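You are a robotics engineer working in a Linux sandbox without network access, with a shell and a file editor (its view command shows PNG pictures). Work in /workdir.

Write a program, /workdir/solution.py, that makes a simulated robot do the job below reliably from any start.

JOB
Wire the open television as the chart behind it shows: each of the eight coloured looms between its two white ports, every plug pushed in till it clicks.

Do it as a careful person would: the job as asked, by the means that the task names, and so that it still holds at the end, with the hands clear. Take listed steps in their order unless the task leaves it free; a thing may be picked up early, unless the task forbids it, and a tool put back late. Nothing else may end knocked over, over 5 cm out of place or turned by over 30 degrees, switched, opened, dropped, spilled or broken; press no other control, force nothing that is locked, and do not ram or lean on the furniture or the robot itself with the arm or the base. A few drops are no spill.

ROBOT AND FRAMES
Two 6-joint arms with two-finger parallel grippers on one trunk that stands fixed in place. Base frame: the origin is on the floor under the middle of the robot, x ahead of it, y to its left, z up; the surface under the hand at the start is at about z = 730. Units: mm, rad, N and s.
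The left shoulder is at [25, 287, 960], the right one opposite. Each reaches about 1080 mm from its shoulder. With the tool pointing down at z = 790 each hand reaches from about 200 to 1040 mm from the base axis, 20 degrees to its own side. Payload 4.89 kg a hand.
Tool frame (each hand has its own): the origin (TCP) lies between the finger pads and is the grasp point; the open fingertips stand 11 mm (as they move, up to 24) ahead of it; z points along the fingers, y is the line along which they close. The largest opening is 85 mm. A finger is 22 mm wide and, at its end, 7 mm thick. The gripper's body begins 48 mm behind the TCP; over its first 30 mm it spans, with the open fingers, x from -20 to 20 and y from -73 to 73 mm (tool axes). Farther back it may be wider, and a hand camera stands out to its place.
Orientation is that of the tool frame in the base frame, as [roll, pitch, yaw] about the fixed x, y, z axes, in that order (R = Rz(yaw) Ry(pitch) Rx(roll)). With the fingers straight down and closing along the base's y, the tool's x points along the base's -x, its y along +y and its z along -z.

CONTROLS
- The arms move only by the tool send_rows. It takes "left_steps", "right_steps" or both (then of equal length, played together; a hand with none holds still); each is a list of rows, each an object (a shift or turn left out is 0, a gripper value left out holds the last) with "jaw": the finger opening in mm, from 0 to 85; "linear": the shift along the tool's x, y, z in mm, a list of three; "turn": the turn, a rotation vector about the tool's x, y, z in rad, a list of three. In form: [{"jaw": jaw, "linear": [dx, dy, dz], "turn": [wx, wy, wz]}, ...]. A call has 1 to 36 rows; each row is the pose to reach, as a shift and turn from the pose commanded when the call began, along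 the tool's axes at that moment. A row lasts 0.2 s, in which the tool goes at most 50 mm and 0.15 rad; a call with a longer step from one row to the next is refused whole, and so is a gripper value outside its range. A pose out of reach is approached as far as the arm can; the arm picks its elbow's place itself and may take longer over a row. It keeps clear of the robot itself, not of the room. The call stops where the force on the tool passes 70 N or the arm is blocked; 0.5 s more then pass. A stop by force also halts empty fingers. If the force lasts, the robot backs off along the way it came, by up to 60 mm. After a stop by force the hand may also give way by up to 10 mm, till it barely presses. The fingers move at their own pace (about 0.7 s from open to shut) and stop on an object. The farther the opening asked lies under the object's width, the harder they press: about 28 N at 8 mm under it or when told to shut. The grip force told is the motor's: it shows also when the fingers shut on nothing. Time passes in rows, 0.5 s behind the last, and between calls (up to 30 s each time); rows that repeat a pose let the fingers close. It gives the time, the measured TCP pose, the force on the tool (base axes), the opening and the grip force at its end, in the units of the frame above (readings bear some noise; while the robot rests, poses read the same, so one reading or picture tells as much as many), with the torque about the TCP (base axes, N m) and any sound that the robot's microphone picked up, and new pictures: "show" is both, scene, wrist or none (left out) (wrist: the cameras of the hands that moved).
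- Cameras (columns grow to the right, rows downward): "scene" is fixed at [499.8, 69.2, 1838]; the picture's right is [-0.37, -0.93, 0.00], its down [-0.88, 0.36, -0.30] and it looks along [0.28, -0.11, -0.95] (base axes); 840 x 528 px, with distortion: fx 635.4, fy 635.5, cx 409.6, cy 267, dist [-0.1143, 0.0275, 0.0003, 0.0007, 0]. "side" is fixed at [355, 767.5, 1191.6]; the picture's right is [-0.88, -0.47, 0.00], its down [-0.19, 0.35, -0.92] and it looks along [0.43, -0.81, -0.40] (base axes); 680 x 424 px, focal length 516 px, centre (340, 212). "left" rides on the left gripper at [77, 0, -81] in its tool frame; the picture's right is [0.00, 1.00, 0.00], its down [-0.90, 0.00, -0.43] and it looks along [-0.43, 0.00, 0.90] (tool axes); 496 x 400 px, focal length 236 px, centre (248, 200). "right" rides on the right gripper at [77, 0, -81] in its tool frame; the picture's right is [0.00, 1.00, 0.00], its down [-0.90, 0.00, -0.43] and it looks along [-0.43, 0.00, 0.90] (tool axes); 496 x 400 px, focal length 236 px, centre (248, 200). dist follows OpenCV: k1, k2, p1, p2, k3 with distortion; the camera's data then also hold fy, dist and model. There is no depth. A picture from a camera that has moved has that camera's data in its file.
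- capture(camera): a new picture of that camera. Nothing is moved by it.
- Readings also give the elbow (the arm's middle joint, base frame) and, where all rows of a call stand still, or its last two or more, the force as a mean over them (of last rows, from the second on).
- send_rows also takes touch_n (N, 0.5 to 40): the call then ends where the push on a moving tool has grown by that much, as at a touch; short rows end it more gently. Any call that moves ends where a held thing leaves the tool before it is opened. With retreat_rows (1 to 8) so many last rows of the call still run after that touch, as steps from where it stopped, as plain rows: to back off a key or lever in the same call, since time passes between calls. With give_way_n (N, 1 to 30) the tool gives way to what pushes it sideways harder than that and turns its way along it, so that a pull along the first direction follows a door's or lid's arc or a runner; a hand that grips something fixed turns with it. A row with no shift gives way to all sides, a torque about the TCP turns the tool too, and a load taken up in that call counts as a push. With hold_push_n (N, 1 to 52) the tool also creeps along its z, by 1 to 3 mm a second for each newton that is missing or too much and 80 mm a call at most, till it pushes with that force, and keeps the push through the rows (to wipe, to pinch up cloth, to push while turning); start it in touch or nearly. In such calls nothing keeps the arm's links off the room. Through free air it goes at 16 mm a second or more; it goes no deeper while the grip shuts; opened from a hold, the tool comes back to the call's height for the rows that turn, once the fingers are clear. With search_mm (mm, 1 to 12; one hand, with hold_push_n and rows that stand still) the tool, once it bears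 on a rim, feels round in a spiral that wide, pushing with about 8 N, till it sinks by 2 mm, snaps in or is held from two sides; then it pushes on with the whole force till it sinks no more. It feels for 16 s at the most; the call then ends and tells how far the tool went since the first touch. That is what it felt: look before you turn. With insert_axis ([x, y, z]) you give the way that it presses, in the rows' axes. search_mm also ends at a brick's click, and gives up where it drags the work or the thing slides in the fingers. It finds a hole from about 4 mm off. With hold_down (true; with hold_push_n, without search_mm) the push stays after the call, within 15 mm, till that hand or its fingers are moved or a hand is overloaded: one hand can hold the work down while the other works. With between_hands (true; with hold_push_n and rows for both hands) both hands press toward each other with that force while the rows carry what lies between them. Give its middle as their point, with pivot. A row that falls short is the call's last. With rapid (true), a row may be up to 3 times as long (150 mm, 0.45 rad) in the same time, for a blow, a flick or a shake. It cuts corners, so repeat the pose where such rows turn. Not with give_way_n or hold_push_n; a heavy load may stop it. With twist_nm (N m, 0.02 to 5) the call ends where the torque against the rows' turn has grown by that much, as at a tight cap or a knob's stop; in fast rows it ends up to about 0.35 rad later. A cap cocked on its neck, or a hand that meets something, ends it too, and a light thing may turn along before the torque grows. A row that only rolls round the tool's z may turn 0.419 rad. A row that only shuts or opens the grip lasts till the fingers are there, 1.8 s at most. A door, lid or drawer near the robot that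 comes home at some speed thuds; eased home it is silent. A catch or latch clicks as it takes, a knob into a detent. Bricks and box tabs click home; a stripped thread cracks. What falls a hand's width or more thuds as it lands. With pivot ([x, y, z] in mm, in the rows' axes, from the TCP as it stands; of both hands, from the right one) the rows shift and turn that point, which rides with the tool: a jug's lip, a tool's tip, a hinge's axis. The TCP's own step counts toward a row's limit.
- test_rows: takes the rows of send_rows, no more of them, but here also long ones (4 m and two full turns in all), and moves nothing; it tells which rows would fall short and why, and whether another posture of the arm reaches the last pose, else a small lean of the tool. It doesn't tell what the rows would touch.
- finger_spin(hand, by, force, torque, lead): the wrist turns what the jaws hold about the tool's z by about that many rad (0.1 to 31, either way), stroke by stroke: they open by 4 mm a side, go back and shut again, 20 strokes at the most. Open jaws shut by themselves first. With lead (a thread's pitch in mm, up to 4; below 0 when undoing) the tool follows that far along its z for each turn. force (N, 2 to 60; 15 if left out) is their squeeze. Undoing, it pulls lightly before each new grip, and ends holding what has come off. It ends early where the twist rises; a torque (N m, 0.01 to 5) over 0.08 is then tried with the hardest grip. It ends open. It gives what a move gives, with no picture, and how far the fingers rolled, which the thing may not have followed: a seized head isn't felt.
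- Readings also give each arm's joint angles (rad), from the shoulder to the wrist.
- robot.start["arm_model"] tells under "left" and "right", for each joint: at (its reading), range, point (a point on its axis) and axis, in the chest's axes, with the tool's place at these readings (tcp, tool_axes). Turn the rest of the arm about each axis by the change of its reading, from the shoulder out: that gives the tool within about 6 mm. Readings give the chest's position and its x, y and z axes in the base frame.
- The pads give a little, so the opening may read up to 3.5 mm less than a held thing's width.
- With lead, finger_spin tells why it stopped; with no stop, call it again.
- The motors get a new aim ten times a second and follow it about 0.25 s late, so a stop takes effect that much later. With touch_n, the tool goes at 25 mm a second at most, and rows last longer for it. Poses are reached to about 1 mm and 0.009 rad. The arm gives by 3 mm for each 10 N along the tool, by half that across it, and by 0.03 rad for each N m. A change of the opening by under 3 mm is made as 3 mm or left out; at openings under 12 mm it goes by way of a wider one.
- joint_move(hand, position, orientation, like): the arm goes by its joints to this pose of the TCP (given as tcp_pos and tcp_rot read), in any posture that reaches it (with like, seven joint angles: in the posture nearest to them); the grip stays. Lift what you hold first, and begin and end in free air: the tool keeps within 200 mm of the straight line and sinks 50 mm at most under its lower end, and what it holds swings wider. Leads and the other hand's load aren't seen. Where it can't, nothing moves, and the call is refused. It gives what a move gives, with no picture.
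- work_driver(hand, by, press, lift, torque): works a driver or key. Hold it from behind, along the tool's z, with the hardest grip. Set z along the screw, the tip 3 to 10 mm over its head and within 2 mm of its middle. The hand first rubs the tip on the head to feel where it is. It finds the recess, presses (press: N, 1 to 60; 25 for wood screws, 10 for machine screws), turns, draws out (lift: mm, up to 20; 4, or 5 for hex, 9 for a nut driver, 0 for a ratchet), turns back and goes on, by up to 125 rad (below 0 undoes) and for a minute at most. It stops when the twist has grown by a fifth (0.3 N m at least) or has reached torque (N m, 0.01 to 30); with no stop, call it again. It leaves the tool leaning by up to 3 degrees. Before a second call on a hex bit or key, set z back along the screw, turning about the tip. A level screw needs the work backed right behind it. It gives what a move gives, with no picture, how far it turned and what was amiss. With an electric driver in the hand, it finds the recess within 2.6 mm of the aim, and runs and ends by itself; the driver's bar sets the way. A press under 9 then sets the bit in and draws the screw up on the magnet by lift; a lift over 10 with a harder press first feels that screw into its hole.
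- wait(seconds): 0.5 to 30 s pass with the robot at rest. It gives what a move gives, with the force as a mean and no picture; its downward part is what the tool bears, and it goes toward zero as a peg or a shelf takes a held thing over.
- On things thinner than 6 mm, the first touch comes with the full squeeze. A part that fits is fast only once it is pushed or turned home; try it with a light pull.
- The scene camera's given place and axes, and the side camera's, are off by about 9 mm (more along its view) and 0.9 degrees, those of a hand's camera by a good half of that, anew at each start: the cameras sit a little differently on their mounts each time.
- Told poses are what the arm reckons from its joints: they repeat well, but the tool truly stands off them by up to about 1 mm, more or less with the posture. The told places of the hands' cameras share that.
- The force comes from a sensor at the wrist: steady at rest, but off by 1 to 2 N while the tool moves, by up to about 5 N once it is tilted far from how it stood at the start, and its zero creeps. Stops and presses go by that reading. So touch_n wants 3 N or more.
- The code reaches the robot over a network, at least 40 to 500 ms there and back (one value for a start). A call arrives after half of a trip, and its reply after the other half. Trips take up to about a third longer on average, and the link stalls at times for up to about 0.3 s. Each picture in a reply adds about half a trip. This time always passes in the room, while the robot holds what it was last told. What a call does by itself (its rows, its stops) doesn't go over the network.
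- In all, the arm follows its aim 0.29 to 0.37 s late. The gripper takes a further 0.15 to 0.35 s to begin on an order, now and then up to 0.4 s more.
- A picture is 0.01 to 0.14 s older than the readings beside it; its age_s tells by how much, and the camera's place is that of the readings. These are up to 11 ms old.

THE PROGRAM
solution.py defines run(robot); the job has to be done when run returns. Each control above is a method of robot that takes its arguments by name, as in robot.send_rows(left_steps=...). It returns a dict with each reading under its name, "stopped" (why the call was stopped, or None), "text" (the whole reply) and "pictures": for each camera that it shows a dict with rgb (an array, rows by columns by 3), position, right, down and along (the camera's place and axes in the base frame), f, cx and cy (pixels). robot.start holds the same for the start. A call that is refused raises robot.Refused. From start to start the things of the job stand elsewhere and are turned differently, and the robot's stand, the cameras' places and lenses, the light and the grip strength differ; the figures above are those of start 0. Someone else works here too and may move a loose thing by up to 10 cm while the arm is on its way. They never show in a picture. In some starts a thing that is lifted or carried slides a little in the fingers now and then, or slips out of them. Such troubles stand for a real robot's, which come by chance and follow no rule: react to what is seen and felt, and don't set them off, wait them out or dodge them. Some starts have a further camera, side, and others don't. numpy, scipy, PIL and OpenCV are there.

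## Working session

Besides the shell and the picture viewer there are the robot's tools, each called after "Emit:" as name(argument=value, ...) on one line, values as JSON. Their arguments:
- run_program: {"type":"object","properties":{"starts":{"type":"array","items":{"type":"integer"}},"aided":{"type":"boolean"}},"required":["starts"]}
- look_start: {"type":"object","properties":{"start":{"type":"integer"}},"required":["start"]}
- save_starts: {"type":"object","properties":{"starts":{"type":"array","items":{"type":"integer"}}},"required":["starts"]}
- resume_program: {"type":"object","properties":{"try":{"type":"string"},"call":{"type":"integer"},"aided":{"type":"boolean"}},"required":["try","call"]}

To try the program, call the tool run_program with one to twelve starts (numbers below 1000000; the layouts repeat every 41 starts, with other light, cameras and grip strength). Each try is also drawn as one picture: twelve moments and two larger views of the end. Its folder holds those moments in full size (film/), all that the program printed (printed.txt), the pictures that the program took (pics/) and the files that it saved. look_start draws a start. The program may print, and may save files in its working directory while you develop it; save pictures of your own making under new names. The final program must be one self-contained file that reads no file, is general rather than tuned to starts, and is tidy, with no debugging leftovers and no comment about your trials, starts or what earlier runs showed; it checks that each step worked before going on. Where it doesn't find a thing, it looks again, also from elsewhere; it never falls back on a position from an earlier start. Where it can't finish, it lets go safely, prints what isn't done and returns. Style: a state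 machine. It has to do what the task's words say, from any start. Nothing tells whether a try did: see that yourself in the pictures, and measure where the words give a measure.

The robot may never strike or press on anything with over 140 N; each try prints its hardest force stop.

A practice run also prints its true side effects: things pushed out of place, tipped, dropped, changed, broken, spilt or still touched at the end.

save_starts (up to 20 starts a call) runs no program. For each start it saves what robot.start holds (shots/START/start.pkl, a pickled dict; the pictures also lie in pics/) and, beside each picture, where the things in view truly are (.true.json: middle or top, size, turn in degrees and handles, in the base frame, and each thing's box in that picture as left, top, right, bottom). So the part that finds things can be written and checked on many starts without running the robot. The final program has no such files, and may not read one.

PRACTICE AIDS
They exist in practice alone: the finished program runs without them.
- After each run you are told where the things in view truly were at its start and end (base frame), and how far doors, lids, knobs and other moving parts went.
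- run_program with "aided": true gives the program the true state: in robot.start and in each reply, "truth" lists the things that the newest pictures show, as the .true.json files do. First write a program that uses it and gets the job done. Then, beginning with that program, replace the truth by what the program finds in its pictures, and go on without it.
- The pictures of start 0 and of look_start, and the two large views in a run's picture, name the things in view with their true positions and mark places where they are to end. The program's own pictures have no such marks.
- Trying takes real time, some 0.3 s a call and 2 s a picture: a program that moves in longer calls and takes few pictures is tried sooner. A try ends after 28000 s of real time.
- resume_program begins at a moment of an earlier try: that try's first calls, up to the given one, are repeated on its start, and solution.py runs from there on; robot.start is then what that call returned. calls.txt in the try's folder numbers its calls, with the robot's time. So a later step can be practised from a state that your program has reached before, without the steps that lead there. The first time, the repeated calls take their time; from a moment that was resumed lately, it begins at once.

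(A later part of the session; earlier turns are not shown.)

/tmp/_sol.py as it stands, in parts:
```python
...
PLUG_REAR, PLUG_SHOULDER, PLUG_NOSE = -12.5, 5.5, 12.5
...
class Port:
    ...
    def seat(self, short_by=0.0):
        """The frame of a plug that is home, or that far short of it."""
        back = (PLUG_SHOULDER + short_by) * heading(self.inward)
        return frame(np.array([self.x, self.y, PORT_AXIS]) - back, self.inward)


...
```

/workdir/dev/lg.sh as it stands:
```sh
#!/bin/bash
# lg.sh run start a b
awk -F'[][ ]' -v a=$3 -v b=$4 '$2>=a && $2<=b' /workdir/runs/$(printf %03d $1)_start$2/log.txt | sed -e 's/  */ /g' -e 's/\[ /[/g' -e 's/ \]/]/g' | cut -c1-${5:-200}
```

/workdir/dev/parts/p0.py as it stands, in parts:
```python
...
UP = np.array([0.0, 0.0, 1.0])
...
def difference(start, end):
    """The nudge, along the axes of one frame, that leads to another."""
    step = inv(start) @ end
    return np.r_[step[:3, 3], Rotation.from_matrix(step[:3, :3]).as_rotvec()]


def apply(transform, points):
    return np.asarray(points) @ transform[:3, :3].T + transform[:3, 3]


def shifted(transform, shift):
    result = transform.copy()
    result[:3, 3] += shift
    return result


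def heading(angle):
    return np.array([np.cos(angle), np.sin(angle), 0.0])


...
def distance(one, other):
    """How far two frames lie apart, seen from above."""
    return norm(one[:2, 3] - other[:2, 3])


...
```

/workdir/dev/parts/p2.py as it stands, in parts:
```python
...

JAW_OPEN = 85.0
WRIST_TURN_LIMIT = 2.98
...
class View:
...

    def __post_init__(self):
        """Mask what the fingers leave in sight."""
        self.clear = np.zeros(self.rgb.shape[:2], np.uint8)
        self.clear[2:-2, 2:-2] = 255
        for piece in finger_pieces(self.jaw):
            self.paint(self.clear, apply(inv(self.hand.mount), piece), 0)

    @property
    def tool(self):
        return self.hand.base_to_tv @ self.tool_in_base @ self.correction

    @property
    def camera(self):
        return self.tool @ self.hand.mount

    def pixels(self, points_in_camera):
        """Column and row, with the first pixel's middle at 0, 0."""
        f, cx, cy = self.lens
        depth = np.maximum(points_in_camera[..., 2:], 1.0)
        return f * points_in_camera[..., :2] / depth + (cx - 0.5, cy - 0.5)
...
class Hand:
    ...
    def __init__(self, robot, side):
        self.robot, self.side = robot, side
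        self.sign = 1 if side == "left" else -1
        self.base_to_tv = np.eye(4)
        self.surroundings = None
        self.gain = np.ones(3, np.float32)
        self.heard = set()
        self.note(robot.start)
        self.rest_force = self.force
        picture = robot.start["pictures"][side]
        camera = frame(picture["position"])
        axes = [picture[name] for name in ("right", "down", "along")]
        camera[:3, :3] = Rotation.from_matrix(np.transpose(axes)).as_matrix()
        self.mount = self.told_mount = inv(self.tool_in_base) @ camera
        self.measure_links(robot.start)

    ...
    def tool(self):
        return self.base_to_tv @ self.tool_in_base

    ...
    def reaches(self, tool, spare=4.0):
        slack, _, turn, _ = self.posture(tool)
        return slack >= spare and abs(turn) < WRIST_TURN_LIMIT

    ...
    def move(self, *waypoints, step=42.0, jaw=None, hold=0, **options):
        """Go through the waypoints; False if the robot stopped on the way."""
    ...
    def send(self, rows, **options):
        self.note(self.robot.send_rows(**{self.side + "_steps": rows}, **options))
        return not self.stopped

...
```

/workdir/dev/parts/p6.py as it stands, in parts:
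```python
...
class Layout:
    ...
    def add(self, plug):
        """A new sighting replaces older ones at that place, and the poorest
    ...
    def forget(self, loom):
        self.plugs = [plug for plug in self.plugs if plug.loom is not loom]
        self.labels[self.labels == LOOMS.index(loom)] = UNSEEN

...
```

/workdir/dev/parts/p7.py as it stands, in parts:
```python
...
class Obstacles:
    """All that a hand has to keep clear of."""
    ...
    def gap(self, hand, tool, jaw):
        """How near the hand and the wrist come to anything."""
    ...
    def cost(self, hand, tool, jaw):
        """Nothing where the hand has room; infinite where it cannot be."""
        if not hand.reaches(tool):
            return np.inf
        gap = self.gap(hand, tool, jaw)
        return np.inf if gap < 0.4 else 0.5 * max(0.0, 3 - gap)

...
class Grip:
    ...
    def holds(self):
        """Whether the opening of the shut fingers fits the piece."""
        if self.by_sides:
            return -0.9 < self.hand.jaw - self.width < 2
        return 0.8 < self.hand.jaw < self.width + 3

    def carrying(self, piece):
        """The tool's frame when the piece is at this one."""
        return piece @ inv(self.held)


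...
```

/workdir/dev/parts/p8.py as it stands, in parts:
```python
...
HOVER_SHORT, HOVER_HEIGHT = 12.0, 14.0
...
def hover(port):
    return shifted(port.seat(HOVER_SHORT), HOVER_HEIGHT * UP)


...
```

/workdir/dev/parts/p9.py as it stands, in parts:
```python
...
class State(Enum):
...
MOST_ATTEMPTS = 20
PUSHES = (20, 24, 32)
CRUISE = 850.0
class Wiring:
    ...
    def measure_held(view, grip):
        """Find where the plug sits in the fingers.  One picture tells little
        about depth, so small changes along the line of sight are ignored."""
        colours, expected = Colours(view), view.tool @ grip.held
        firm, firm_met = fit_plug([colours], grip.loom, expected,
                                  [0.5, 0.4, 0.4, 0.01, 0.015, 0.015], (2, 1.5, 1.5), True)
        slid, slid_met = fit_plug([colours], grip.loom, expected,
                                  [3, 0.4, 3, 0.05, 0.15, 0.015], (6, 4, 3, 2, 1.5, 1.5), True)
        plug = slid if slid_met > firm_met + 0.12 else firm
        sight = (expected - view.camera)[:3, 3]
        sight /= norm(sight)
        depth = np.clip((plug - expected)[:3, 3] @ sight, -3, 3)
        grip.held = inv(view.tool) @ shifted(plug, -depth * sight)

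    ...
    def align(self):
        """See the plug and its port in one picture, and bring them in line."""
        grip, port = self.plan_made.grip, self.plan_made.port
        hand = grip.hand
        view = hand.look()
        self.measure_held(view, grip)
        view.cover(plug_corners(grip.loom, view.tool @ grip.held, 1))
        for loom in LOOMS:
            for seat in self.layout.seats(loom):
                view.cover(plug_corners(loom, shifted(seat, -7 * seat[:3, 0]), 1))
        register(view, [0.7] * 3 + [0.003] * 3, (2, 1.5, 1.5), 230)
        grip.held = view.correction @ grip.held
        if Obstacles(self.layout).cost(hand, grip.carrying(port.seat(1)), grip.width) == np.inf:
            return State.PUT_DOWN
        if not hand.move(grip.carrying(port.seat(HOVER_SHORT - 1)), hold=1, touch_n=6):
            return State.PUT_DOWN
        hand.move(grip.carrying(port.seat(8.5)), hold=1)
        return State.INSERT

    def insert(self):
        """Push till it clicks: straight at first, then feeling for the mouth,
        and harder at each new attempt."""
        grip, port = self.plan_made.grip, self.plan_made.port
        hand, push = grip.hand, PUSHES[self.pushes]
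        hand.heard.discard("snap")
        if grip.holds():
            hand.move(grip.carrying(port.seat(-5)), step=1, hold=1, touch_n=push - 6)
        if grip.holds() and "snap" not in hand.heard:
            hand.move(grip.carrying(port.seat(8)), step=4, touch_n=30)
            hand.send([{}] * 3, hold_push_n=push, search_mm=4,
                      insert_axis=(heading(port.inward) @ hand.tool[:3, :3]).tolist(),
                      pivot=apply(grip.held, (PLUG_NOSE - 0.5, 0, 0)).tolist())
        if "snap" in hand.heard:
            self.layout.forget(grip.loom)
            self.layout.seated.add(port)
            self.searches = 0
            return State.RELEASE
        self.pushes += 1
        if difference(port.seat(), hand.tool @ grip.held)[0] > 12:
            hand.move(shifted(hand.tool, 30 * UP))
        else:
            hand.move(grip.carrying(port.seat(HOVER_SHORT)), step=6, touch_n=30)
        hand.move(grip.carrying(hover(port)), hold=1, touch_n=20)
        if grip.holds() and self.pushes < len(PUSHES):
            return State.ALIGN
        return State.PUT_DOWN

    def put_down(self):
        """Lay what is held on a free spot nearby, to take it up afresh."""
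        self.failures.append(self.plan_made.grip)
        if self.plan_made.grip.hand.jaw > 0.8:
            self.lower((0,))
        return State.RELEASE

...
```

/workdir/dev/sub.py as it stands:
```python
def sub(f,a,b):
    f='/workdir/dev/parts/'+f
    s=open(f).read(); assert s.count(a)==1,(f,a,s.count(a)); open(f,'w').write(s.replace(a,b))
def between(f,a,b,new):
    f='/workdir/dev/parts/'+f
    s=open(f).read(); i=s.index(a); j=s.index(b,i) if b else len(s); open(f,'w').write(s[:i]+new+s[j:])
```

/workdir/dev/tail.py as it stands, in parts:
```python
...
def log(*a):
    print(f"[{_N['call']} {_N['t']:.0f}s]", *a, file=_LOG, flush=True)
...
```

```bash
cd /workdir/dev; F='view|SURVEY|INSPECT|GRASP|ALIGN [0-9]|INSERT [0-9]|RELEASE [0-9]|PLAN [0-9]'; ./lg.sh 16 31 330 366 175 | grep -Ev "$F"; echo; ./lg.sh 16 38 97 103 175 | grep -Ev "$F"; echo;  ./lg.sh 16 22 46 60 175 | grep -Ev "$F"
```

```text
[331 757s] measured ('[-35.2 127.6 764.6][96.8 1.2 -1.1]', 1.67, 'TRUE d[-0.2 0.7 0.4] yaw97.0 tilt90')
[331 757s] plan red r plug [-35.2 127.6 764.6][96.8 1.2 0.] tool[-83. -40. 0.] jaw35 b0.33 gc2.4 -> POWER lay30 c3.4
[332 762s] r 13 [-33.2 109.7 826.9] [-83.3 -40.3 0.3] F [0.2 0.2 -0.2] jaw 34.8 
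[333 764s] r 3 touch6 [-33.5 110.2 795.9] [-83.2 -40.1 -0.4] F [0. 0.3 0.9] jaw 34.8 
[334 765s] r 2 touch4 [-32.9 110.5 786.9] [-83.2 -39.8 0.2] F [0.1 0.1 0.6] jaw 34.8 
[335 767s] r 4 [-32.8 110.5 786.9] [-83.2 -39.8 0.2] F [0.1 0.1 0.6] jaw 22.3 
[336 767s] held 0.5 [0.03 0.66 0.3 -0. -0.03 -0.89] 0.54 TRUE d[1.1 0.7 0.1] yaw94.0 tilt90
[336 767s] held 3 [-0.35 0.7 2.43 1.16 0.67 -0.71] 0.55 TRUE d[1.1 1. -2.] yaw94.0 tilt90
[336 767s] CARRY 10 
[337 768s] r 11 [-31.2 73.8 870.7] [-82.4 -40.9 0.1] F [-0.1 0.4 -0.9] jaw 0.0 the held thing left the tool; the commanded pose i
[337 768s] !! 337:CARRY>RELEASE(red)
[338 770s] r 4 [-31. 73.7 870.7] [-82.4 -40.9 0.] F [-0.2 0.4 -0.7] jaw 12.0 
[339 772s] r 2 [-30.7 73.8 915.8] [-82.5 -40.9 0.] F [0.2 -0.2 -0.5] jaw 12.0 
[351 795s] plugs red[-30. 111.]1.6 orange[173. -365.]1.8 orange[-15. -350.]1.7 blue[199. -321.]1.6 blue[28. -242.]1.3
[351 795s] plan red r plug [-30. 111.2 765.][90.4 0. 0.] tool[-90. -41. 0.] jaw35 b0.34 gc2.3 -> POWER lay30 c2.9
[356 805s] measured ('[-30.1 111.7 764.7][91. 2. 0.3]', 1.73, 'TRUE d[-0.3 0.5 0.3] yaw91.0 tilt89')
[356 805s] plan red r plug [-30.1 111.7 764.7][91. 2. 0.] tool[-89. -39. 0.] jaw35 b0.36 gc2.3 -> POWER lay30 c3.3
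[357 810s] r 13 [-29.9 94.6 826.8] [-89.1 -39.5 0.4] F [1.2 0.1 0.2] jaw 35.3 
[358 812s] r 3 touch6 [-29.4 94.5 796.] [-89. -39.3 -0.3] F [0.5 -0.3 0.6] jaw 35.3 
[359 813s] r 2 touch4 [-30.6 94.3 786.8] [-89.3 -38.8 -0.] F [0.7 -0. 1.1] jaw 35.3 
[360 815s] r 4 [-30.6 94.3 786.9] [-89.3 -38.8 -0.] F [0.4 -0. 1.2] jaw 22.1 
[361 815s] held 0.5 [-0.12 -0.04 -0.21 0.05 -0.8 0.26] 0.55 TRUE d[0.3 0.6 0.5] yaw91.0 tilt89
[361 815s] held 3 [0.5 0.01 -2.51 -0.32 -5.02 0.11] 0.68 TRUE d[0.4 0.1 2.8] yaw91.0 tilt89
[361 815s] CARRY 10 
[362 818s] r 12 [-29. -20.2 947.4] [-89.4 -36. -0.4] F [0.4 0.5 0.] jaw 22.1 
[363 822s] r 16 [-43.6 -31.3 999.2] [-150.3 -35.9 -0.2] F [2.8 2. 1.] jaw 22.1 
[364 836s] r 26 touch9 [106.6 51. 810.3] [-88.4 -36.1 3.] F [0.5 0.4 0.5] jaw 22.1 
[365 836s] held 0.5 [0. -0.03 -0.19 0.06 -0.83 0.5] 0.72 TRUE d[-0.2 0.2 0.9] yaw90.0 tilt90
[365 836s] held 3 [0.4 0.09 -1.12 1.05 -6.26 0.03] 0.77 TRUE d[-0.2 -0.2 1.8] yaw90.0 tilt90
[365 836s] register [0.49 -0.71 -0.03 0.13 -0.04 0.12] 42 0.81
[365 836s] !! 365:ALIGN>PUT_DOWN(red)
[365 836s] PUT_DOWN 10 
[366 840s] r 4 touch8 [94.1 30.2 789.3] [-90.4 -35.1 -0.4] F [0.1 0.4 0.] jaw 22.1 

[97 229s] plan purple r cord [138.5 -255.3 732.][-30.7 0. 0.] tool[-31. 17. 0.] jaw13 b0.00 gc1.5 -> [91. -332. -31.] lay-31 c10.4
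[98 233s] r 8 [141.2 -257.3 796.7] [-30.5 17. 0.1] F [0.2 -0.8 -0.3] jaw 12.7 
[99 235s] r 3 touch6 [141.3 -257.6 766.4] [-30.9 17. 0.1] F [0.3 -0.1 -0.3] jaw 12.7 
[100 237s] r 2 touch4 [142.2 -256.2 756.9] [-30.9 17.4 -0.3] F [0.1 0.1 1.] jaw 12.7 
[101 239s] r 4 [142.2 -256.2 757.] [-30.9 17.4 -0.3] F [0.2 0.1 1.] jaw 0.9 
[101 239s] CARRY 2 
[102 246s] r 8 touch9 [95.1 -333.4 758.1] [-30.9 17.4 -0.3] F [0.9 -0.7 -0.2] jaw 0.3 
[102 246s] !! 102:CARRY>RELEASE(purple)
[103 248s] r 4 [95.1 -333.3 758.2] [-30.9 17.4 -0.3] F [0.9 -0.4 0.1] jaw 11.5 

[46 98s] held 0.5 [0.16 0.11 0.15 -0.91 0.7 -0.93] 0.78 TRUE d[-0.7 1. -0.1] yaw177.0 tilt90
[46 98s] held 3 [-0.07 -0.05 -0.06 -3.58 1.33 -0.03] 0.84 TRUE d[-0.9 0.8 0.1] yaw177.0 tilt90
[46 98s] CARRY 0 
[47 101s] l 12 [123.3 301.3 919.1] [-2.4 8.8 -1.2] F [0.6 -0.3 0.3] jaw 22.4 
[48 108s] l 30 [-35.6 -27. 1000.] [-149.2 7.1 1.4] F [-0.8 0.3 0.7] jaw 22.4 
[49 122s] l 27 touch9 [107.7 59.5 812.7] [-89.8 9.6 1.9] F [-0.4 0. 0.4] jaw 22.4 
[50 122s] held 0.5 [-0.1 0.06 -0.12 -0.64 -0.04 0.05] 0.85 TRUE d[0.9 1.3 0.3] yaw91.0 tilt91
[50 122s] held 3 [-0.34 -0.1 -0.53 -2.97 -0.66 0.89] 0.86 TRUE d[0.7 1.5 0.7] yaw91.0 tilt91
[50 122s] register [0.07 -0.27 -0.08 -0.02 0.03 0.06] 59 0.8
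[51 124s] l 3 touch6 [106.8 62.6 798.8] [-88.8 9.1 -1.7] F [-0.5 0.2 0.5] jaw 22.4 
[52 126s] l 2 [107.7 63.4 797.1] [-88.8 8.5 -1.7] F [-0.1 0.2 0.4] jaw 22.4 
[53 128s] l 16 touch14 [107.7 65.7 797.7] [-89.1 9.1 -1.8] F [-0.1 -2. 0.1] jaw 22.4 the force on the tool changed by as much as was as
[54 129s] l 1 touch30 [108.8 64.7 797.7] [-88.7 8.5 -1.4] F [-1.1 -0.1 -2.4] jaw 22.4 
[55 147s] l 3 hold_20 searc4 [107.7 66. 797.6] [-88.3 8.9 -2.4] F [2.4 -18.5 2.] jaw 22.0 uch: [-0.8, 1.2, -0.2]
[56 148s] l 1 touch30 [107.6 65.8 797.6] [-88.4 8.5 -2.2] F [1.9 -8.1 0.6] jaw 22.0 
[57 150s] l 2 touch20 [105.2 64. 811.7] [-89.1 8. -1.4] F [-0.5 -0.1 0.5] jaw 22.0 
[57 150s] !! 57:INSERT>ALIGN(red)
[58 150s] held 0.5 [0.31 -0.18 -0.84 0.29 0.68 0.12] 0.55 TRUE d[0.9 -0.4 -2.3] yaw91.0 tilt79
[58 150s] held 3 [-1.1 -0.15 -1.87 1.34 13.48 0.48] 0.83 TRUE d[1. 1. -1.2] yaw91.0 tilt79
[58 150s] register [0.21 0.05 0.13 -0.03 -0.04 0.08] 66 0.79
[58 150s] !! 58:ALIGN>PUT_DOWN(red)
[58 150s] PUT_DOWN 0 
[59 155s] l 5 touch8 [61.4 35.1 789.7] [-88.9 -4.5 -0.2] F [-0.3 0.3 3.8] jaw 22.0 
[60 157s] l 4 [61.2 35.2 787.9] [-88.9 -4.5 -0.2] F [0.2 -0.6 -0.2] jaw 27.9 
```

```bash
cd /workdir/dev; cat > heldstat.py <<'E'
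import re,glob,sys,numpy as np
R=[]
for run in sys.argv[1:]:
  for d in sorted(glob.glob(f'/workdir/runs/{int(run):03d}_*')):
    if d.endswith('015_start12'): continue
    st='';prev=None;n=0
    for l in open(d+'/log.txt'):
        m=re.match(r'\[(\d+) (\d+)s\] (.*)',re.sub(r'\s+',' ',l.strip()))
        if not m: continue
        c,t,b=m.groups()
        if re.match(r'[A-Z_]+ \d',b):
            st=b.split()[0]; n=0 if st=='GRASP' else n+(st=='INSERT')
        if b.startswith('held'):
            x=[np.array(v.split(),float) for v in re.findall(r'\[(.*?)\]',b)]; met=float(b.split(']')[1].split()[0])
            if b.startswith('held 3') and len(x)>1 and len(prev[0])>1:
                R.append((met-prev[1],f"{d[-11:]} {c} {st[0]}{n} {prev[1]:.2f} {met:.2f} firm{np.linalg.norm(prev[0][1]):.1f} slid{np.linalg.norm(x[1]):.1f} dx{x[0][0]:.1f} dz{x[0][2]:.1f} p{x[0][4]:.0f} {b.split()[-1]}"))
            prev=(x,met)
print(len(R))
for r in sorted(R,reverse=True):
    if r[0]>0.095: print('%.2f'%r[0],r[1])
E
python heldstat.py 15 16
```

```text
481
0.46 016_start21 367 G0 0.45 0.91 firm1.5 slid1.8 dx-2.5 dz-1.8 p-1 tilt93
0.43 015_start11 404 A0 0.40 0.83 firm1.6 slid0.6 dx1.8 dz-1.2 p-2 tilt96
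0.32 015_start31 237 G0 0.39 0.71 firm0.8 slid3.2 dx1.2 dz-2.7 p-9 tilt84
0.31 016_start21 92 G0 0.47 0.78 firm1.6 slid0.9 dx0.8 dz-2.5 p-4 tilt90
0.28 016_start22 58 A1 0.55 0.83 firm2.5 slid1.9 dx-1.1 dz-1.9 p13 tilt79
0.28 /015_start9 59 A1 0.55 0.83 firm1.5 slid2.1 dx0.4 dz-1.0 p8 tilt80
0.27 015_start31 257 G0 0.25 0.52 firm0.4 slid0.9 dx-1.4 dz0.2 p-1 tilt90
0.23 015_start11 317 G0 0.32 0.55 firm0.8 slid1.4 dx0.9 dz-1.1 p-1 tilt86
0.22 /015_start9 141 G0 0.63 0.85 firm0.5 slid0.9 dx0.2 dz-1.0 p-2 tilt89
0.18 016_start12 82 G0 0.57 0.75 firm1.7 slid3.4 dx1.6 dz-2.1 p-1 tilt90
0.14 016_start19 378 A0 0.83 0.97 firm0.3 slid2.8 dx2.3 dz-2.6 p-3 tilt91
0.14 015_start10 203 A0 0.74 0.88 firm1.4 slid2.8 dx3.4 dz-2.3 p-3 tilt92
0.14 016_start12 358 G0 0.44 0.58 firm1.6 slid2.4 dx2.0 dz-2.4 p-2 tilt88
0.13 016_start31 361 G0 0.55 0.68 firm0.8 slid2.8 dx0.5 dz-2.5 p-5 tilt89
0.13 015_start37 417 A0 0.69 0.82 firm0.5 slid1.5 dx0.7 dz-1.2 p-7 tilt96
0.13 015_start31 57 A1 0.70 0.83 firm0.4 slid3.1 dx0.3 dz-3.6 p2 tilt85
0.12 016_start31 59 A1 0.65 0.77 firm0.6 slid2.2 dx0.1 dz-3.0 p1 tilt87
0.12 016_start21 399 A1 0.75 0.87 firm0.6 slid3.4 dx2.3 dz-2.7 p-1 tilt89
0.12 016_start12 92 A1 0.37 0.49 firm1.7 slid1.9 dx0.2 dz-0.8 p5 tilt84
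0.12 015_start38 391 G0 0.82 0.94 firm0.8 slid3.1 dx2.4 dz-2.8 p-2 tilt89
0.12 /015_start9 463 A0 0.78 0.90 firm1.0 slid1.3 dx0.3 dz-0.3 p-4 tilt91
0.11 016_start31 261 G0 0.50 0.61 firm1.4 slid3.5 dx1.3 dz-3.5 p-5 tilt82
0.11 016_start20 221 G0 0.34 0.45 firm0.5 slid0.6 dx-0.1 dz0.1 p0 tilt78
0.11 016_start16 190 A0 0.74 0.85 firm0.9 slid3.8 dx2.5 dz-2.9 p-2 tilt90
0.10 016_start20 201 A1 0.43 0.53 firm0.3 slid3.4 dx2.2 dz-2.6 p1 tilt86
0.10 016_start31 51 A0 0.66 0.76 firm0.8 slid1.4 dx0.6 dz-1.5 p-0 tilt90
0.10 016_start31 47 G0 0.79 0.89 firm0.5 slid1.4 dx1.1 dz-1.4 p-1 tilt90
0.10 016_start21 391 A0 0.75 0.85 firm0.5 slid3.7 dx2.5 dz-3.0 p-2 tilt90
```

```bash
cd /workdir/dev; python - <<'E'
from sub import *
between('p9.py','    def insert(self):','    def put_down','''    def insert(self):
        """Push till it clicks: straight at first, then feeling for the mouth,
        and harder at each new attempt."""
        grip, port = self.plan_made.grip, self.plan_made.port
        hand, (push, search) = grip.hand, PUSHES[self.pushes]
        hand.heard.discard("snap")
        if grip.holds():
            hand.move(grip.carrying(port.seat(-6)), step=0.65, hold=1, touch_n=push)
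        if grip.holds() and "snap" not in hand.heard:
            hand.send([{}] * 3, hold_push_n=push, search_mm=search,
                      insert_axis=(heading(port.inward) @ hand.tool[:3, :3]).tolist(),
                      pivot=apply(grip.held, (PLUG_NOSE - 0.5, 0, 0)).tolist())
        if "snap" in hand.heard:
            self.layout.forget(grip.loom)
            self.layout.seated.add(port)
            self.searches = 0
            return State.RELEASE
        self.withdraw(grip, port)
        self.pushes += 1
        return State.ALIGN if grip.holds() and self.pushes < len(PUSHES) else State.PUT_DOWN

    @staticmethod
    def withdraw(grip, port):
        """Straight out of the port, or up if the plug has slid over it."""
        hand, clear = grip.hand, grip.carrying(port.seat(HOVER_SHORT))
        if difference(port.seat(), hand.tool @ grip.held)[0] > 12:
            hand.move(shifted(hand.tool, 30 * UP))
        else:
            for _ in range(3):
                if distance(hand.tool, clear) > 2:
                    hand.move(clear, step=3, hold=1, touch_n=40)
        hand.move(grip.carrying(hover(port)), hold=1, touch_n=20)

''')
sub('p9.py','PUSHES = (20, 24, 32)','# For each attempt at a port: the push and the width of the search.\nPUSHES = ((22, 2.5), (26, 4), (34, 4))')
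sub('p9.py','firm_met + 0.12','firm_met + 0.2')
sub('p7.py','return 0.8 < self.hand.jaw','return EMPTY_JAW < self.hand.jaw')
sub('p9.py','hand.jaw > 0.8','hand.jaw > EMPTY_JAW')
sub('p2.py','JAW_OPEN = 85.0','JAW_OPEN, EMPTY_JAW = 85.0, 0.2')
sub('p9.py','''        if Obstacles(self.layout).cost(hand, grip.carrying(port.seat(1)), grip.width) == np.inf:
''','''        home = grip.carrying(port.seat(1))
        if not hand.reaches(home, 0) or Obstacles(self.layout).gap(hand, home, grip.width) <= 0:
''')
sub('p2.py','''        self.rest_force = self.force
''','')
sub('p2.py','''    @property
    def load(self):
        return self.force - self.rest_force

''','')
E
./mk.sh "STOP = lambda w, state: _N['t']>2600"; grep -c "jaw 0\.[0-9]" /workdir/runs/01[56]*/log.txt | tr '\n' ' ' | sed 's#/workdir/runs/##g'; grep -ho "jaw [0-4]\.[0-9]" /workdir/runs/01[356]*/log.txt | sort | uniq -c | tr '\n' ' '
```

```text
015_start10/log.txt:0 015_start11/log.txt:0 015_start12/log.txt:0 015_start15/log.txt:2 015_start25/log.txt:0 015_start31/log.txt:0 015_start33/log.txt:0 015_start35/log.txt:0 015_start37/log.txt:0 015_start38/log.txt:0 015_start8/log.txt:0 015_start9/log.txt:0 016_start12/log.txt:0 016_start16/log.txt:0 016_start17/log.txt:0 016_start18/log.txt:0 016_start19/log.txt:0 016_start20/log.txt:0 016_start21/log.txt:0 016_start22/log.txt:0 016_start25/log.txt:0 016_start31/log.txt:1 016_start35/log.txt:0 016_start38/log.txt:2       3 jaw 0.0       1 jaw 0.3       2 jaw 0.6       2 jaw 0.9       7 jaw 1.2       9 jaw 1.3       6 jaw 1.5       8 jaw 1.6       2 jaw 1.7       2 jaw 1.9      12 jaw 2.0       8 jaw 2.3      20 jaw 2.4       8 jaw 2.5       6 jaw 2.6 
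```

Emit:
run_program(starts=[38], aided=true)

```text
start 38: the program ran to its end; ended at 1231 s after 487 calls; force stops 0; side effects: none; picture: runs/017_start38/film.png
truly, at the start (base frame, mm): red loom middle [780.0, 184.0, 732.0]; red plug middle [686.0, 181.0, 735.0], turned 91.0 degrees; red plug middle [874.0, 186.0, 735.0], turned -89.0 degrees; orange loom middle [877.0, -493.0, 732.0]; orange plug middle [792.0, -451.0, 735.0], turned 64.0 degrees; orange plug middle [962.0, -533.0, 735.0], turned -116.0 degrees; pink loom middle [791.0, 354.0, 732.0]; pink plug middle [710.0, 305.0, 735.0], turned 121.0 degrees; pink plug middle [872.0, 402.0, 735.0], turned -59.0 degrees; brown loom middle [904.0, 402.0, 734.0]; brown plug middle [821.0, 381.0, 735.0], turned 109.0 degrees; brown plug middle [981.0, 436.0, 735.0], turned -71.0 degrees; blue loom middle [857.0, -341.0, 732.0]; blue plug middle [763.0, -330.0, 735.0], turned 83.0 degrees; blue plug middle [950.0, -352.0, 735.0], turned -97.0 degrees; green loom middle [906.0, 241.0, 732.0]
truly, at the end (base frame, mm): red loom middle [959.0, -54.0, 766.0]; red plug middle [941.0, -134.0, 773.0], turned 180.0 degrees; red plug middle [941.0, 14.0, 773.0], turned 0.0 degrees; orange loom middle [914.0, -54.0, 767.0]; orange plug middle [903.0, -134.0, 774.0], turned 180.0 degrees; orange plug middle [899.0, 14.0, 774.0], turned 0.0 degrees; pink loom middle [824.0, -30.0, 767.0]; pink plug middle [859.0, 14.0, 773.0], turned 0.0 degrees; pink plug middle [743.0, -25.0, 773.0], turned 90.0 degrees; brown loom middle [779.0, 103.0, 770.0]; brown plug middle [743.0, 122.0, 774.0], turned 90.0 degrees; brown plug middle [837.0, 85.0, 774.0], turned -90.0 degrees; blue loom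 middle [817.0, -85.0, 767.0]; blue plug middle [743.0, -102.0, 773.0], turned 90.0 degrees; blue plug middle [865.0, -134.0, 774.0], turned 180.0 degrees; green loom middle [789.0, -68.0, 766.0]
seated 16 sim 1230s real 1416s cpu 75s 93:shift(purple) 291:shift(red) 326:INSERT>ALIGN(red) 335:INSERT>ALIGN(red) 359:shift(red)
```

```bash
cd /workdir; ls; ls runs; wc -l dev/parts/p?.py; cd dev; python ins2.py 17
```

```text
dev
pics
runs
shots
solution.py
start0
v
003_start0
004_start0
005_start0
006_start0
007_start0
007_start41
007_start82
008_start0
009_start1
009_start13
009_start14
009_start29
009_start31
009_start5
010_start0
010_start1
011_start0
011_start1
011_start2
011_start3
012_start0
013_start13
013_start14
013_start23
013_start29
013_start4
013_start5
013_start6
013_start7
014_start29
015_start10
015_start11
015_start12
015_start15
015_start25
015_start31
015_start33
015_start35
015_start37
015_start38
015_start8
015_start9
016_start12
016_start16
016_start17
016_start18
016_start19
016_start20
016_start21
016_start22
016_start25
016_start31
016_start35
016_start38
017_start38
  103 dev/parts/p0.py
  108 dev/parts/p1.py
  262 dev/parts/p2.py
  279 dev/parts/p3.py
  105 dev/parts/p4.py
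  246 dev/parts/p5.py
  132 dev/parts/p6.py
  263 dev/parts/p7.py
  299 dev/parts/p8.py
  424 dev/parts/p9.py
 2221 total
Counter({(0, 'straight'): 13, (0, 'search'): 2, (0, 'fail'): 1, (1, 'fail'): 1, (2, 'search'): 1})
True 13 [ 8.8  0.1  0.2 17.3 -0.4  0.2] [0.5 0.5 0.4 2.7 1.6 2.6] [0 0 0 0 0 0 0 0 7 6 0 0 0 0]
False 3 [ 4.2 -0.3  0.5  9.   1.  -0.9] [1.4 0.2 0.1 7.8 1.7 1.5] [0 0 1 0 0 2 0 0 0 0 0 0 0 0]
```

```bash
cd /workdir/dev; cat parts/p9.py
```

```text
# ----------------------------------------------------------------- looking

def aimed(hand, orientation, target, angles, length):
    """The tool frame whose camera sees a target from this far, at these
    angles forward and sideways from the fingers; and the line of sight."""
    sight = orientation[:3, :3] @ (-np.tan(angles[0]), np.tan(angles[1]), 1)
    sight /= norm(sight)
    eye = (orientation @ hand.mount)[:3, 3]
    return shifted(orientation, target - length * sight - eye), sight


def close_viewpoints(grip, obstacles):
    """Two tool frames near a grip that see its piece from different angles."""
    hand, target = grip.hand, grip.piece[:3, 3]
    upright = tool_frame(target + 80 * UP, hand.coordinates(grip.tool)[3])
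    options = []
    for (cost, orientation), angles in itertools.product(
            ((0, grip.tool), (0.3, upright), (0.4, hand.eased(upright))),
            ((0.02, 0), (0.12, 0.4), (0.12, -0.4), (0.25, 0), (0.45, 0), (0.62, 0))):
        for length in (145, 165, 190, 220):
            tool, sight = aimed(hand, orientation, target, angles, length)
            if (sight[2] < -0.65 and tool[2, 3] > target[2] + 45 and hand.reaches(tool, 12)
                    and obstacles.gap(hand, tool, JAW_OPEN) > 14):
                options.append((cost + abs(angles[1]) + length / 100, sight, tool))
                break

    def drawback(pair):
        (cost, sight, _), (other_cost, other_sight, _) = pair
        return cost + other_cost + 5 * max(0.0, 0.6 - norm(sight - other_sight))

    pair = min(itertools.combinations(options, 2), key=drawback, default=())
    return [tool for _, _, tool in pair]


# Where to look from, for each area: x, y, z and the way the camera looks.
LOOKOUTS = {
    "pan": ((0, 0, 890, AWAY),),
    "left": ((20, 410, 880, RIGHTWARD), (20, 290, 880, RIGHTWARD)),
    "right": ((20, -400, 880, LEFTWARD), (20, -290, 880, LEFTWARD)),
    "pan, closer": ((-10, 130, 870, AWAY), (-10, -130, 870, AWAY), (-30, 0, 870, TOWARD)),
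    "edges": ((-110, 330, 890, AWAY), (70, 330, 890, AWAY), (-110, 0, 890, AWAY),
              (-110, -330, 890, AWAY), (70, -330, 890, AWAY)),
}
PORT_LOOKOUTS = ((-35, -150, 850, AWAY), (-35, -50, 850, AWAY), (75, -60, 850, AWAY),
                 (75, 65, 850, AWAY), (-35, 50, 850, AWAY), (-35, 150, 850, AWAY))
# For the left hand, mirrored for the right: x, y, z, yaw and lean.
CALIBRATION_POSES = ((-20, 90, 960, -0.26, 0.17), (-60, 120, 890, -1.4, 0),
                     (-30, 150, 860, -2.44, 0), (-50, 110, 870, 1.05, 0),
                     (-10, 130, 860, 0, 0.35))
# In the base frame.
SEARCH_SPOTS = ((660, 20, 1030), (600, -100, 1080), (660, 200, 1060), (560, 60, 1120))
SEARCH_AREA = (400, 1200, -750, 550)
PARKING = (400, 340, 1060)


# ------------------------------------------------------- the state machine

class State(Enum):
    FIND_SET = auto()
    CALIBRATE = auto()
    SURVEY = auto()
    PLAN = auto()
    INSPECT = auto()
    GRASP = auto()
    CARRY = auto()
    ALIGN = auto()
    INSERT = auto()
    PUT_DOWN = auto()
    TURN_OVER = auto()
    RELEASE = auto()
    VERIFY = auto()
    FINISH = auto()


MOST_ATTEMPTS = 20
# For each attempt at a port: the push and the width of the search.
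PUSHES = ((22, 2.5), (26, 4), (34, 4))
CRUISE = 850.0


class Wiring:
    """Each state is the method of its name and returns the next state."""

    def __init__(self, robot):
        self.hands = [Hand(robot, "left"), Hand(robot, "right")]
        self.hand = self.hands[0]
        self.layout = Layout()
        self.stale = ["right", "pan", "left"]
        self.plan_made = self.holding = None
        self.failures = []
        self.attempts, self.shifts = Counter(), Counter()
        self.calibrations = self.searches = self.checks = self.pushes = 0

    def step(self, state):
        try:
            return getattr(self, state.name.lower())()
        except self.hand.robot.Refused as refusal:
            print(f"The robot refused a call in {state.name}: {refusal}")
            return None if state is State.FINISH else State.FINISH

    # Moving an empty hand

    def park(self, hand):
        spot = tool_frame(np.multiply(PARKING, (1, hand.sign, 1)))
        self.steer(hand, hand.base_to_tv @ spot, JAW_OPEN)

    def travel(self, hand, goal, jaw=JAW_OPEN):
        """Only one hand is over the bench at a time."""
        if hand is not self.hand:
            self.park(self.hand)
        self.hand = hand
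        return self.steer(hand, goal, jaw)

    def steer(self, hand, goal, jaw):
        """Take the shortest of three ways that is clear."""
        def raised(tool):
            return shifted(tool, max(0.0, CRUISE - tool[2, 3]) * UP)

        def in_the_open(tool):
            x, y, z, yaw = hand.coordinates(tool)[:4]
            return tool_frame((min(x, -20), max(y, -360), max(z, CRUISE + 30)), yaw)

        here, obstacles = hand.tool, Obstacles(self.layout)
        widest = max(jaw, hand.jaw)
        gap = min(12.0, *(obstacles.gap(hand, tool, widest) - 1 for tool in (here, goal)))
        for way in ([], [raised(here), raised(goal)],
                    [raised(here), in_the_open(here), in_the_open(goal), raised(goal)]):
            if obstacles.passes(hand, [here, *way, goal], widest, gap):
                break
        return hand.move(*way, goal, jaw=jaw, hold=1)

    def look_from(self, x, y, z, yaw):
        """A picture by the hand that is best placed to take it."""
        tool = tool_frame((x, y, z), yaw)
        hand = min(self.hands, key=lambda hand: (
            not hand.reaches(tool), hand.sign * y < -200, hand is not self.hand))
        self.travel(hand, hand.eased(tool))
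        return hand.look()

    # Getting ready

    def find_set(self):
        left, right = self.hands
        right.move(tool_frame(np.multiply(PARKING, (1, -1, 1))), jaw=JAW_OPEN)
        for spot in SEARCH_SPOTS:
            left.move(tool_frame(spot), jaw=JAW_OPEN, hold=1)
            place, share = find_boards(left.look(), SEARCH_AREA,
                                       np.radians(np.arange(-20, 21, 2)))
            if share > 0.35:
                for hand in self.hands:
                    hand.base_to_tv, hand.surroundings = inv(place), Obstacles(self.layout)
                return State.CALIBRATE
        print("The television was not found.")
        return State.FINISH

    def calibrate(self):
        """A poor fit is tried again with pictures from a little higher up."""
        views = []
        for hand in self.hands:
            hand.mount = hand.told_mount
            for x, y, z, yaw, lean in CALIBRATION_POSES:
                position = (x, hand.sign * y, z + 12 * self.calibrations)
                self.travel(hand, tool_frame(position, hand.sign * yaw, lean))
                views.append(hand.look())
        if calibrate(self.hands, views) > 0.6 - 0.08 * self.calibrations:
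            for hand in self.hands:
                balance_white(hand, [view for view in views if view.hand is hand])
            return State.SURVEY
        self.calibrations += 1
        if self.calibrations < 3:
            return State.CALIBRATE
        print("The cameras could not be calibrated.")
        return State.FINISH

    # Choosing

    def survey(self):
        for area in dict.fromkeys(self.stale):
            for lookout in LOOKOUTS[area]:
                self.layout.update(Colours(self.look_from(*lookout)))
        self.stale = []
        return State.PLAN

    def ranking(self):
        """The unwired looms: one that is begun first, then in their best
        order, but each after those that lie on it."""
        layout, order = self.layout, []

        def enter(loom, waiting):
            if loom not in order and loom not in waiting:
                for upper in [] if layout.seats(loom) else layout.covers(loom):
                    enter(upper, waiting + [loom])
                order.append(loom)

        for loom in sorted(filter(layout.open_ports, LOOMS), key=lambda loom: not layout.seats(loom)):
            enter(loom, [])
        return [loom for loom in order if self.attempts[loom] < MOST_ATTEMPTS]

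    def planner(self, loom):
        return Planner(self.layout, loom, self.hands, self.failures)

    def plan(self):
        self.layout.trace_cords()
        looms = self.ranking()
        if not looms:
            return State.VERIFY
        for loom in looms:
            if not self.layout.loose(loom) and self.searches < 2:
                break
            self.plan_made = self.planner(loom).best(self.shifts[loom])
            if self.plan_made:
                self.attempts[loom] += 1
                return State.INSPECT
        self.searches += 1
        self.stale = ["pan, closer"] if self.searches == 1 else list(LOOKOUTS)
        return State.SURVEY if self.searches < 4 else State.VERIFY

    def inspect(self):
        """Look at the chosen piece from close by, and plan its grip anew."""
        grip = self.plan_made.grip
        pictures = []
        for tool in close_viewpoints(grip, Obstacles(self.layout)):
            self.travel(grip.hand, tool)
            pictures.append(Colours(grip.hand.look()))
        for colours in sorted(pictures, key=lambda colours: colours.view.camera[2, 2]):
            self.layout.update(colours)
        plug = grip.plug and pictures and measure_plug(pictures, grip.loom, grip.piece)
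        if plug:
            self.layout.add(plug)
        self.layout.trace_cords()
        if pictures and (plug or not grip.plug):
            self.plan_made = self.planner(grip.loom).best(self.shifts[grip.loom], grip)
            if self.plan_made and self.plan_made.grip.plug in (plug, None):
                return State.GRASP
        return self.setback(grip)

    def setback(self, grip):
        self.failures.append(grip)
        self.stale.append(area_of(grip.piece))
        return State.SURVEY

    # Handling

    def grasp(self):
        grip = self.plan_made.grip
        hand, up = grip.hand, along_pads(grip.tool)
        self.travel(hand, shifted(grip.tool, 40 * up), grip.jaw)
        hand.move(shifted(grip.tool, 10 * up), hold=1, touch_n=6)
        hand.move(grip.tool, touch_n=4, hold=1)
        if (hand.tool[2, 3] < grip.tool[2, 3] + 2
                or grip.by_sides and bite(grip.plug, hand.tool) > 0.3):
            hand.set_jaw(0)
            grip.take(hand.tool)
            self.holding, self.pushes = grip, 0
            self.stale = ["pan", area_of(grip.piece)]
            if grip.by_sides and abs(hand.jaw - 2 * PLUG_HALF) < 1.6:
                return State.TURN_OVER
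            if grip.holds():
                if grip.by_sides:
                    self.measure_held(hand.look(), grip)
                return State.CARRY if self.plan_made.legs else State.INSERT
        self.let_go()
        return self.setback(grip)

    @staticmethod
    def measure_held(view, grip):
        """Find where the plug sits in the fingers.  One picture tells little
        about depth, so small changes along the line of sight are ignored."""
        colours, expected = Colours(view), view.tool @ grip.held
        firm, firm_met = fit_plug([colours], grip.loom, expected,
                                  [0.5, 0.4, 0.4, 0.01, 0.015, 0.015], (2, 1.5, 1.5), True)
        slid, slid_met = fit_plug([colours], grip.loom, expected,
                                  [3, 0.4, 3, 0.05, 0.15, 0.015], (6, 4, 3, 2, 1.5, 1.5), True)
        plug = slid if slid_met > firm_met + 0.2 else firm
        sight = (expected - view.camera)[:3, 3]
        sight /= norm(sight)
        depth = np.clip((plug - expected)[:3, 3] @ sight, -3, 3)
        grip.held = inv(view.tool) @ shifted(plug, -depth * sight)

    def carry(self):
        plan = self.plan_made
        grip, hand = plan.grip, plan.grip.hand
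        self.layout.forget(grip.loom)
        for leg in plan.legs:
            options = {} if leg.hanging else {"touch_n": 9}
            arrived = hand.move(*plan.tools(leg), step=32, hold=2, **options)
            if not grip.holds():
                self.stale = ["pan", "left", "right"]
                return State.RELEASE
            if not arrived:
                return State.PUT_DOWN
        return State.ALIGN if plan.port else State.RELEASE

    def align(self):
        """See the plug and its port in one picture, and bring them in line."""
        grip, port = self.plan_made.grip, self.plan_made.port
        hand = grip.hand
        view = hand.look()
        self.measure_held(view, grip)
        view.cover(plug_corners(grip.loom, view.tool @ grip.held, 1))
        for loom in LOOMS:
            for seat in self.layout.seats(loom):
                view.cover(plug_corners(loom, shifted(seat, -7 * seat[:3, 0]), 1))
        register(view, [0.7] * 3 + [0.003] * 3, (2, 1.5, 1.5), 230)
        grip.held = view.correction @ grip.held
        home = grip.carrying(port.seat(1))
        if not hand.reaches(home, 0) or Obstacles(self.layout).gap(hand, home, grip.width) <= 0:
            return State.PUT_DOWN
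        if not hand.move(grip.carrying(port.seat(HOVER_SHORT - 1)), hold=1, touch_n=6):
            return State.PUT_DOWN
        hand.move(grip.carrying(port.seat(8.5)), hold=1)
        return State.INSERT

    def insert(self):
        """Push till it clicks: straight at first, then feeling for the mouth,
        and harder at each new attempt."""
        grip, port = self.plan_made.grip, self.plan_made.port
        hand, (push, search) = grip.hand, PUSHES[self.pushes]
        hand.heard.discard("snap")
        if grip.holds():
            hand.move(grip.carrying(port.seat(-6)), step=0.65, hold=1, touch_n=push)
        if grip.holds() and "snap" not in hand.heard:
            hand.send([{}] * 3, hold_push_n=push, search_mm=search,
                      insert_axis=(heading(port.inward) @ hand.tool[:3, :3]).tolist(),
                      pivot=apply(grip.held, (PLUG_NOSE - 0.5, 0, 0)).tolist())
        if "snap" in hand.heard:
            self.layout.forget(grip.loom)
            self.layout.seated.add(port)
            self.searches = 0
            return State.RELEASE
        self.withdraw(grip, port)
        self.pushes += 1
        return State.ALIGN if grip.holds() and self.pushes < len(PUSHES) else State.PUT_DOWN

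    @staticmethod
    def withdraw(grip, port):
        """Straight out of the port, or up if the plug has slid over it."""
        hand, clear = grip.hand, grip.carrying(port.seat(HOVER_SHORT))
        if difference(port.seat(), hand.tool @ grip.held)[0] > 12:
            hand.move(shifted(hand.tool, 30 * UP))
        else:
            for _ in range(3):
                if distance(hand.tool, clear) > 2:
                    hand.move(clear, step=3, hold=1, touch_n=40)
        hand.move(grip.carrying(hover(port)), hold=1, touch_n=20)

    def put_down(self):
        """Lay what is held on a free spot nearby, to take it up afresh."""
        self.failures.append(self.plan_made.grip)
        if self.plan_made.grip.hand.jaw > EMPTY_JAW:
            self.lower((0,))
        return State.RELEASE

    def turn_over(self):
        """A plug that is held by its faces is let go nearly flat."""
        way = -np.copysign(0.95, roll_of(self.plan_made.grip.plug.frame))
        self.failures.append(self.plan_made.grip)
        self.lower((way, -way, 0))
        return State.RELEASE

    def lower(self, rolls):
        """Bring what is held to the floor, with the first roll that has room."""
        grip = self.plan_made.grip
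        hand, planner = grip.hand, self.planner(grip.loom)
        self.layout.forget(grip.loom)
        jaw, start = hand.jaw + RELEASE_PLAY, hand.tool @ grip.held
        places = planner.resting_places(grip, start, (0, 25, 50, 80))[:40]
        for roll, (_, goal) in itertools.product(rolls, places):
            tool = over_floor(grip.carrying(goal @ frame(roll=roll)), (jaw,),
                              floor_height(*goal[:2, 3]) + TIP_GAP)
            way = [shifted(end, (max(start[2, 3] + 10, goal[2, 3] + 25) - piece[2, 3]) * UP)
                   for end, piece in ((hand.tool, start), (tool, goal))]
            if hand.reaches(tool) and planner.obstacles.passes(hand, [*way, tool], jaw):
                hand.move(*way, tool, touch_n=8)
                return

    def release(self):
        plan = self.plan_made
        self.let_go()
        self.shifts[plan.grip.loom] += plan.port is None
        return State.VERIFY if "pop" in plan.grip.hand.heard else State.SURVEY

    def let_go(self):
        """Open the fingers a little, if they are shut, and draw them clear."""
        hand = self.hand
        if self.holding:
            hand.set_jaw(max(hand.jaw + RELEASE_PLAY, 12))
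            self.holding = None
        hand.move(shifted(hand.tool, 45 * along_pads(hand.tool)), step=25)

    # Ending

    def verify(self):
        """See that every plug which has clicked still sits in its port."""
        pictures = [Colours(self.look_from(*lookout)) for lookout in PORT_LOOKOUTS]
        for hand in self.hands:
            hand.heard.clear()
        loosened = [port for loom in LOOMS for port in loom.ports
                    if port in self.layout.seated and stands_out(pictures, loom, port) > 2.2]
        self.layout.seated -= set(loosened)
        self.checks += bool(loosened)
        self.stale.append("pan")
        work_left = self.ranking() and self.searches < 4 and self.checks < 8
        return State.SURVEY if work_left else State.FINISH

    def finish(self):
        for loom in LOOMS:
            for port in self.layout.open_ports(loom):
                print(f"Not done: the {loom.name} loom is not plugged into {port.name}.")
        if self.holding:
            self.lower((0,))
            self.let_go()
        self.park(self.hand)


def area_of(piece):
    x, y, _ = piece[:3, 3]
    return "pan" if within(CASE, x, y) else "left" if y > 0 else "right"


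def run(robot):
    wiring, state = Wiring(robot), State.FIND_SET
    while state:
        state = wiring.step(state)
```

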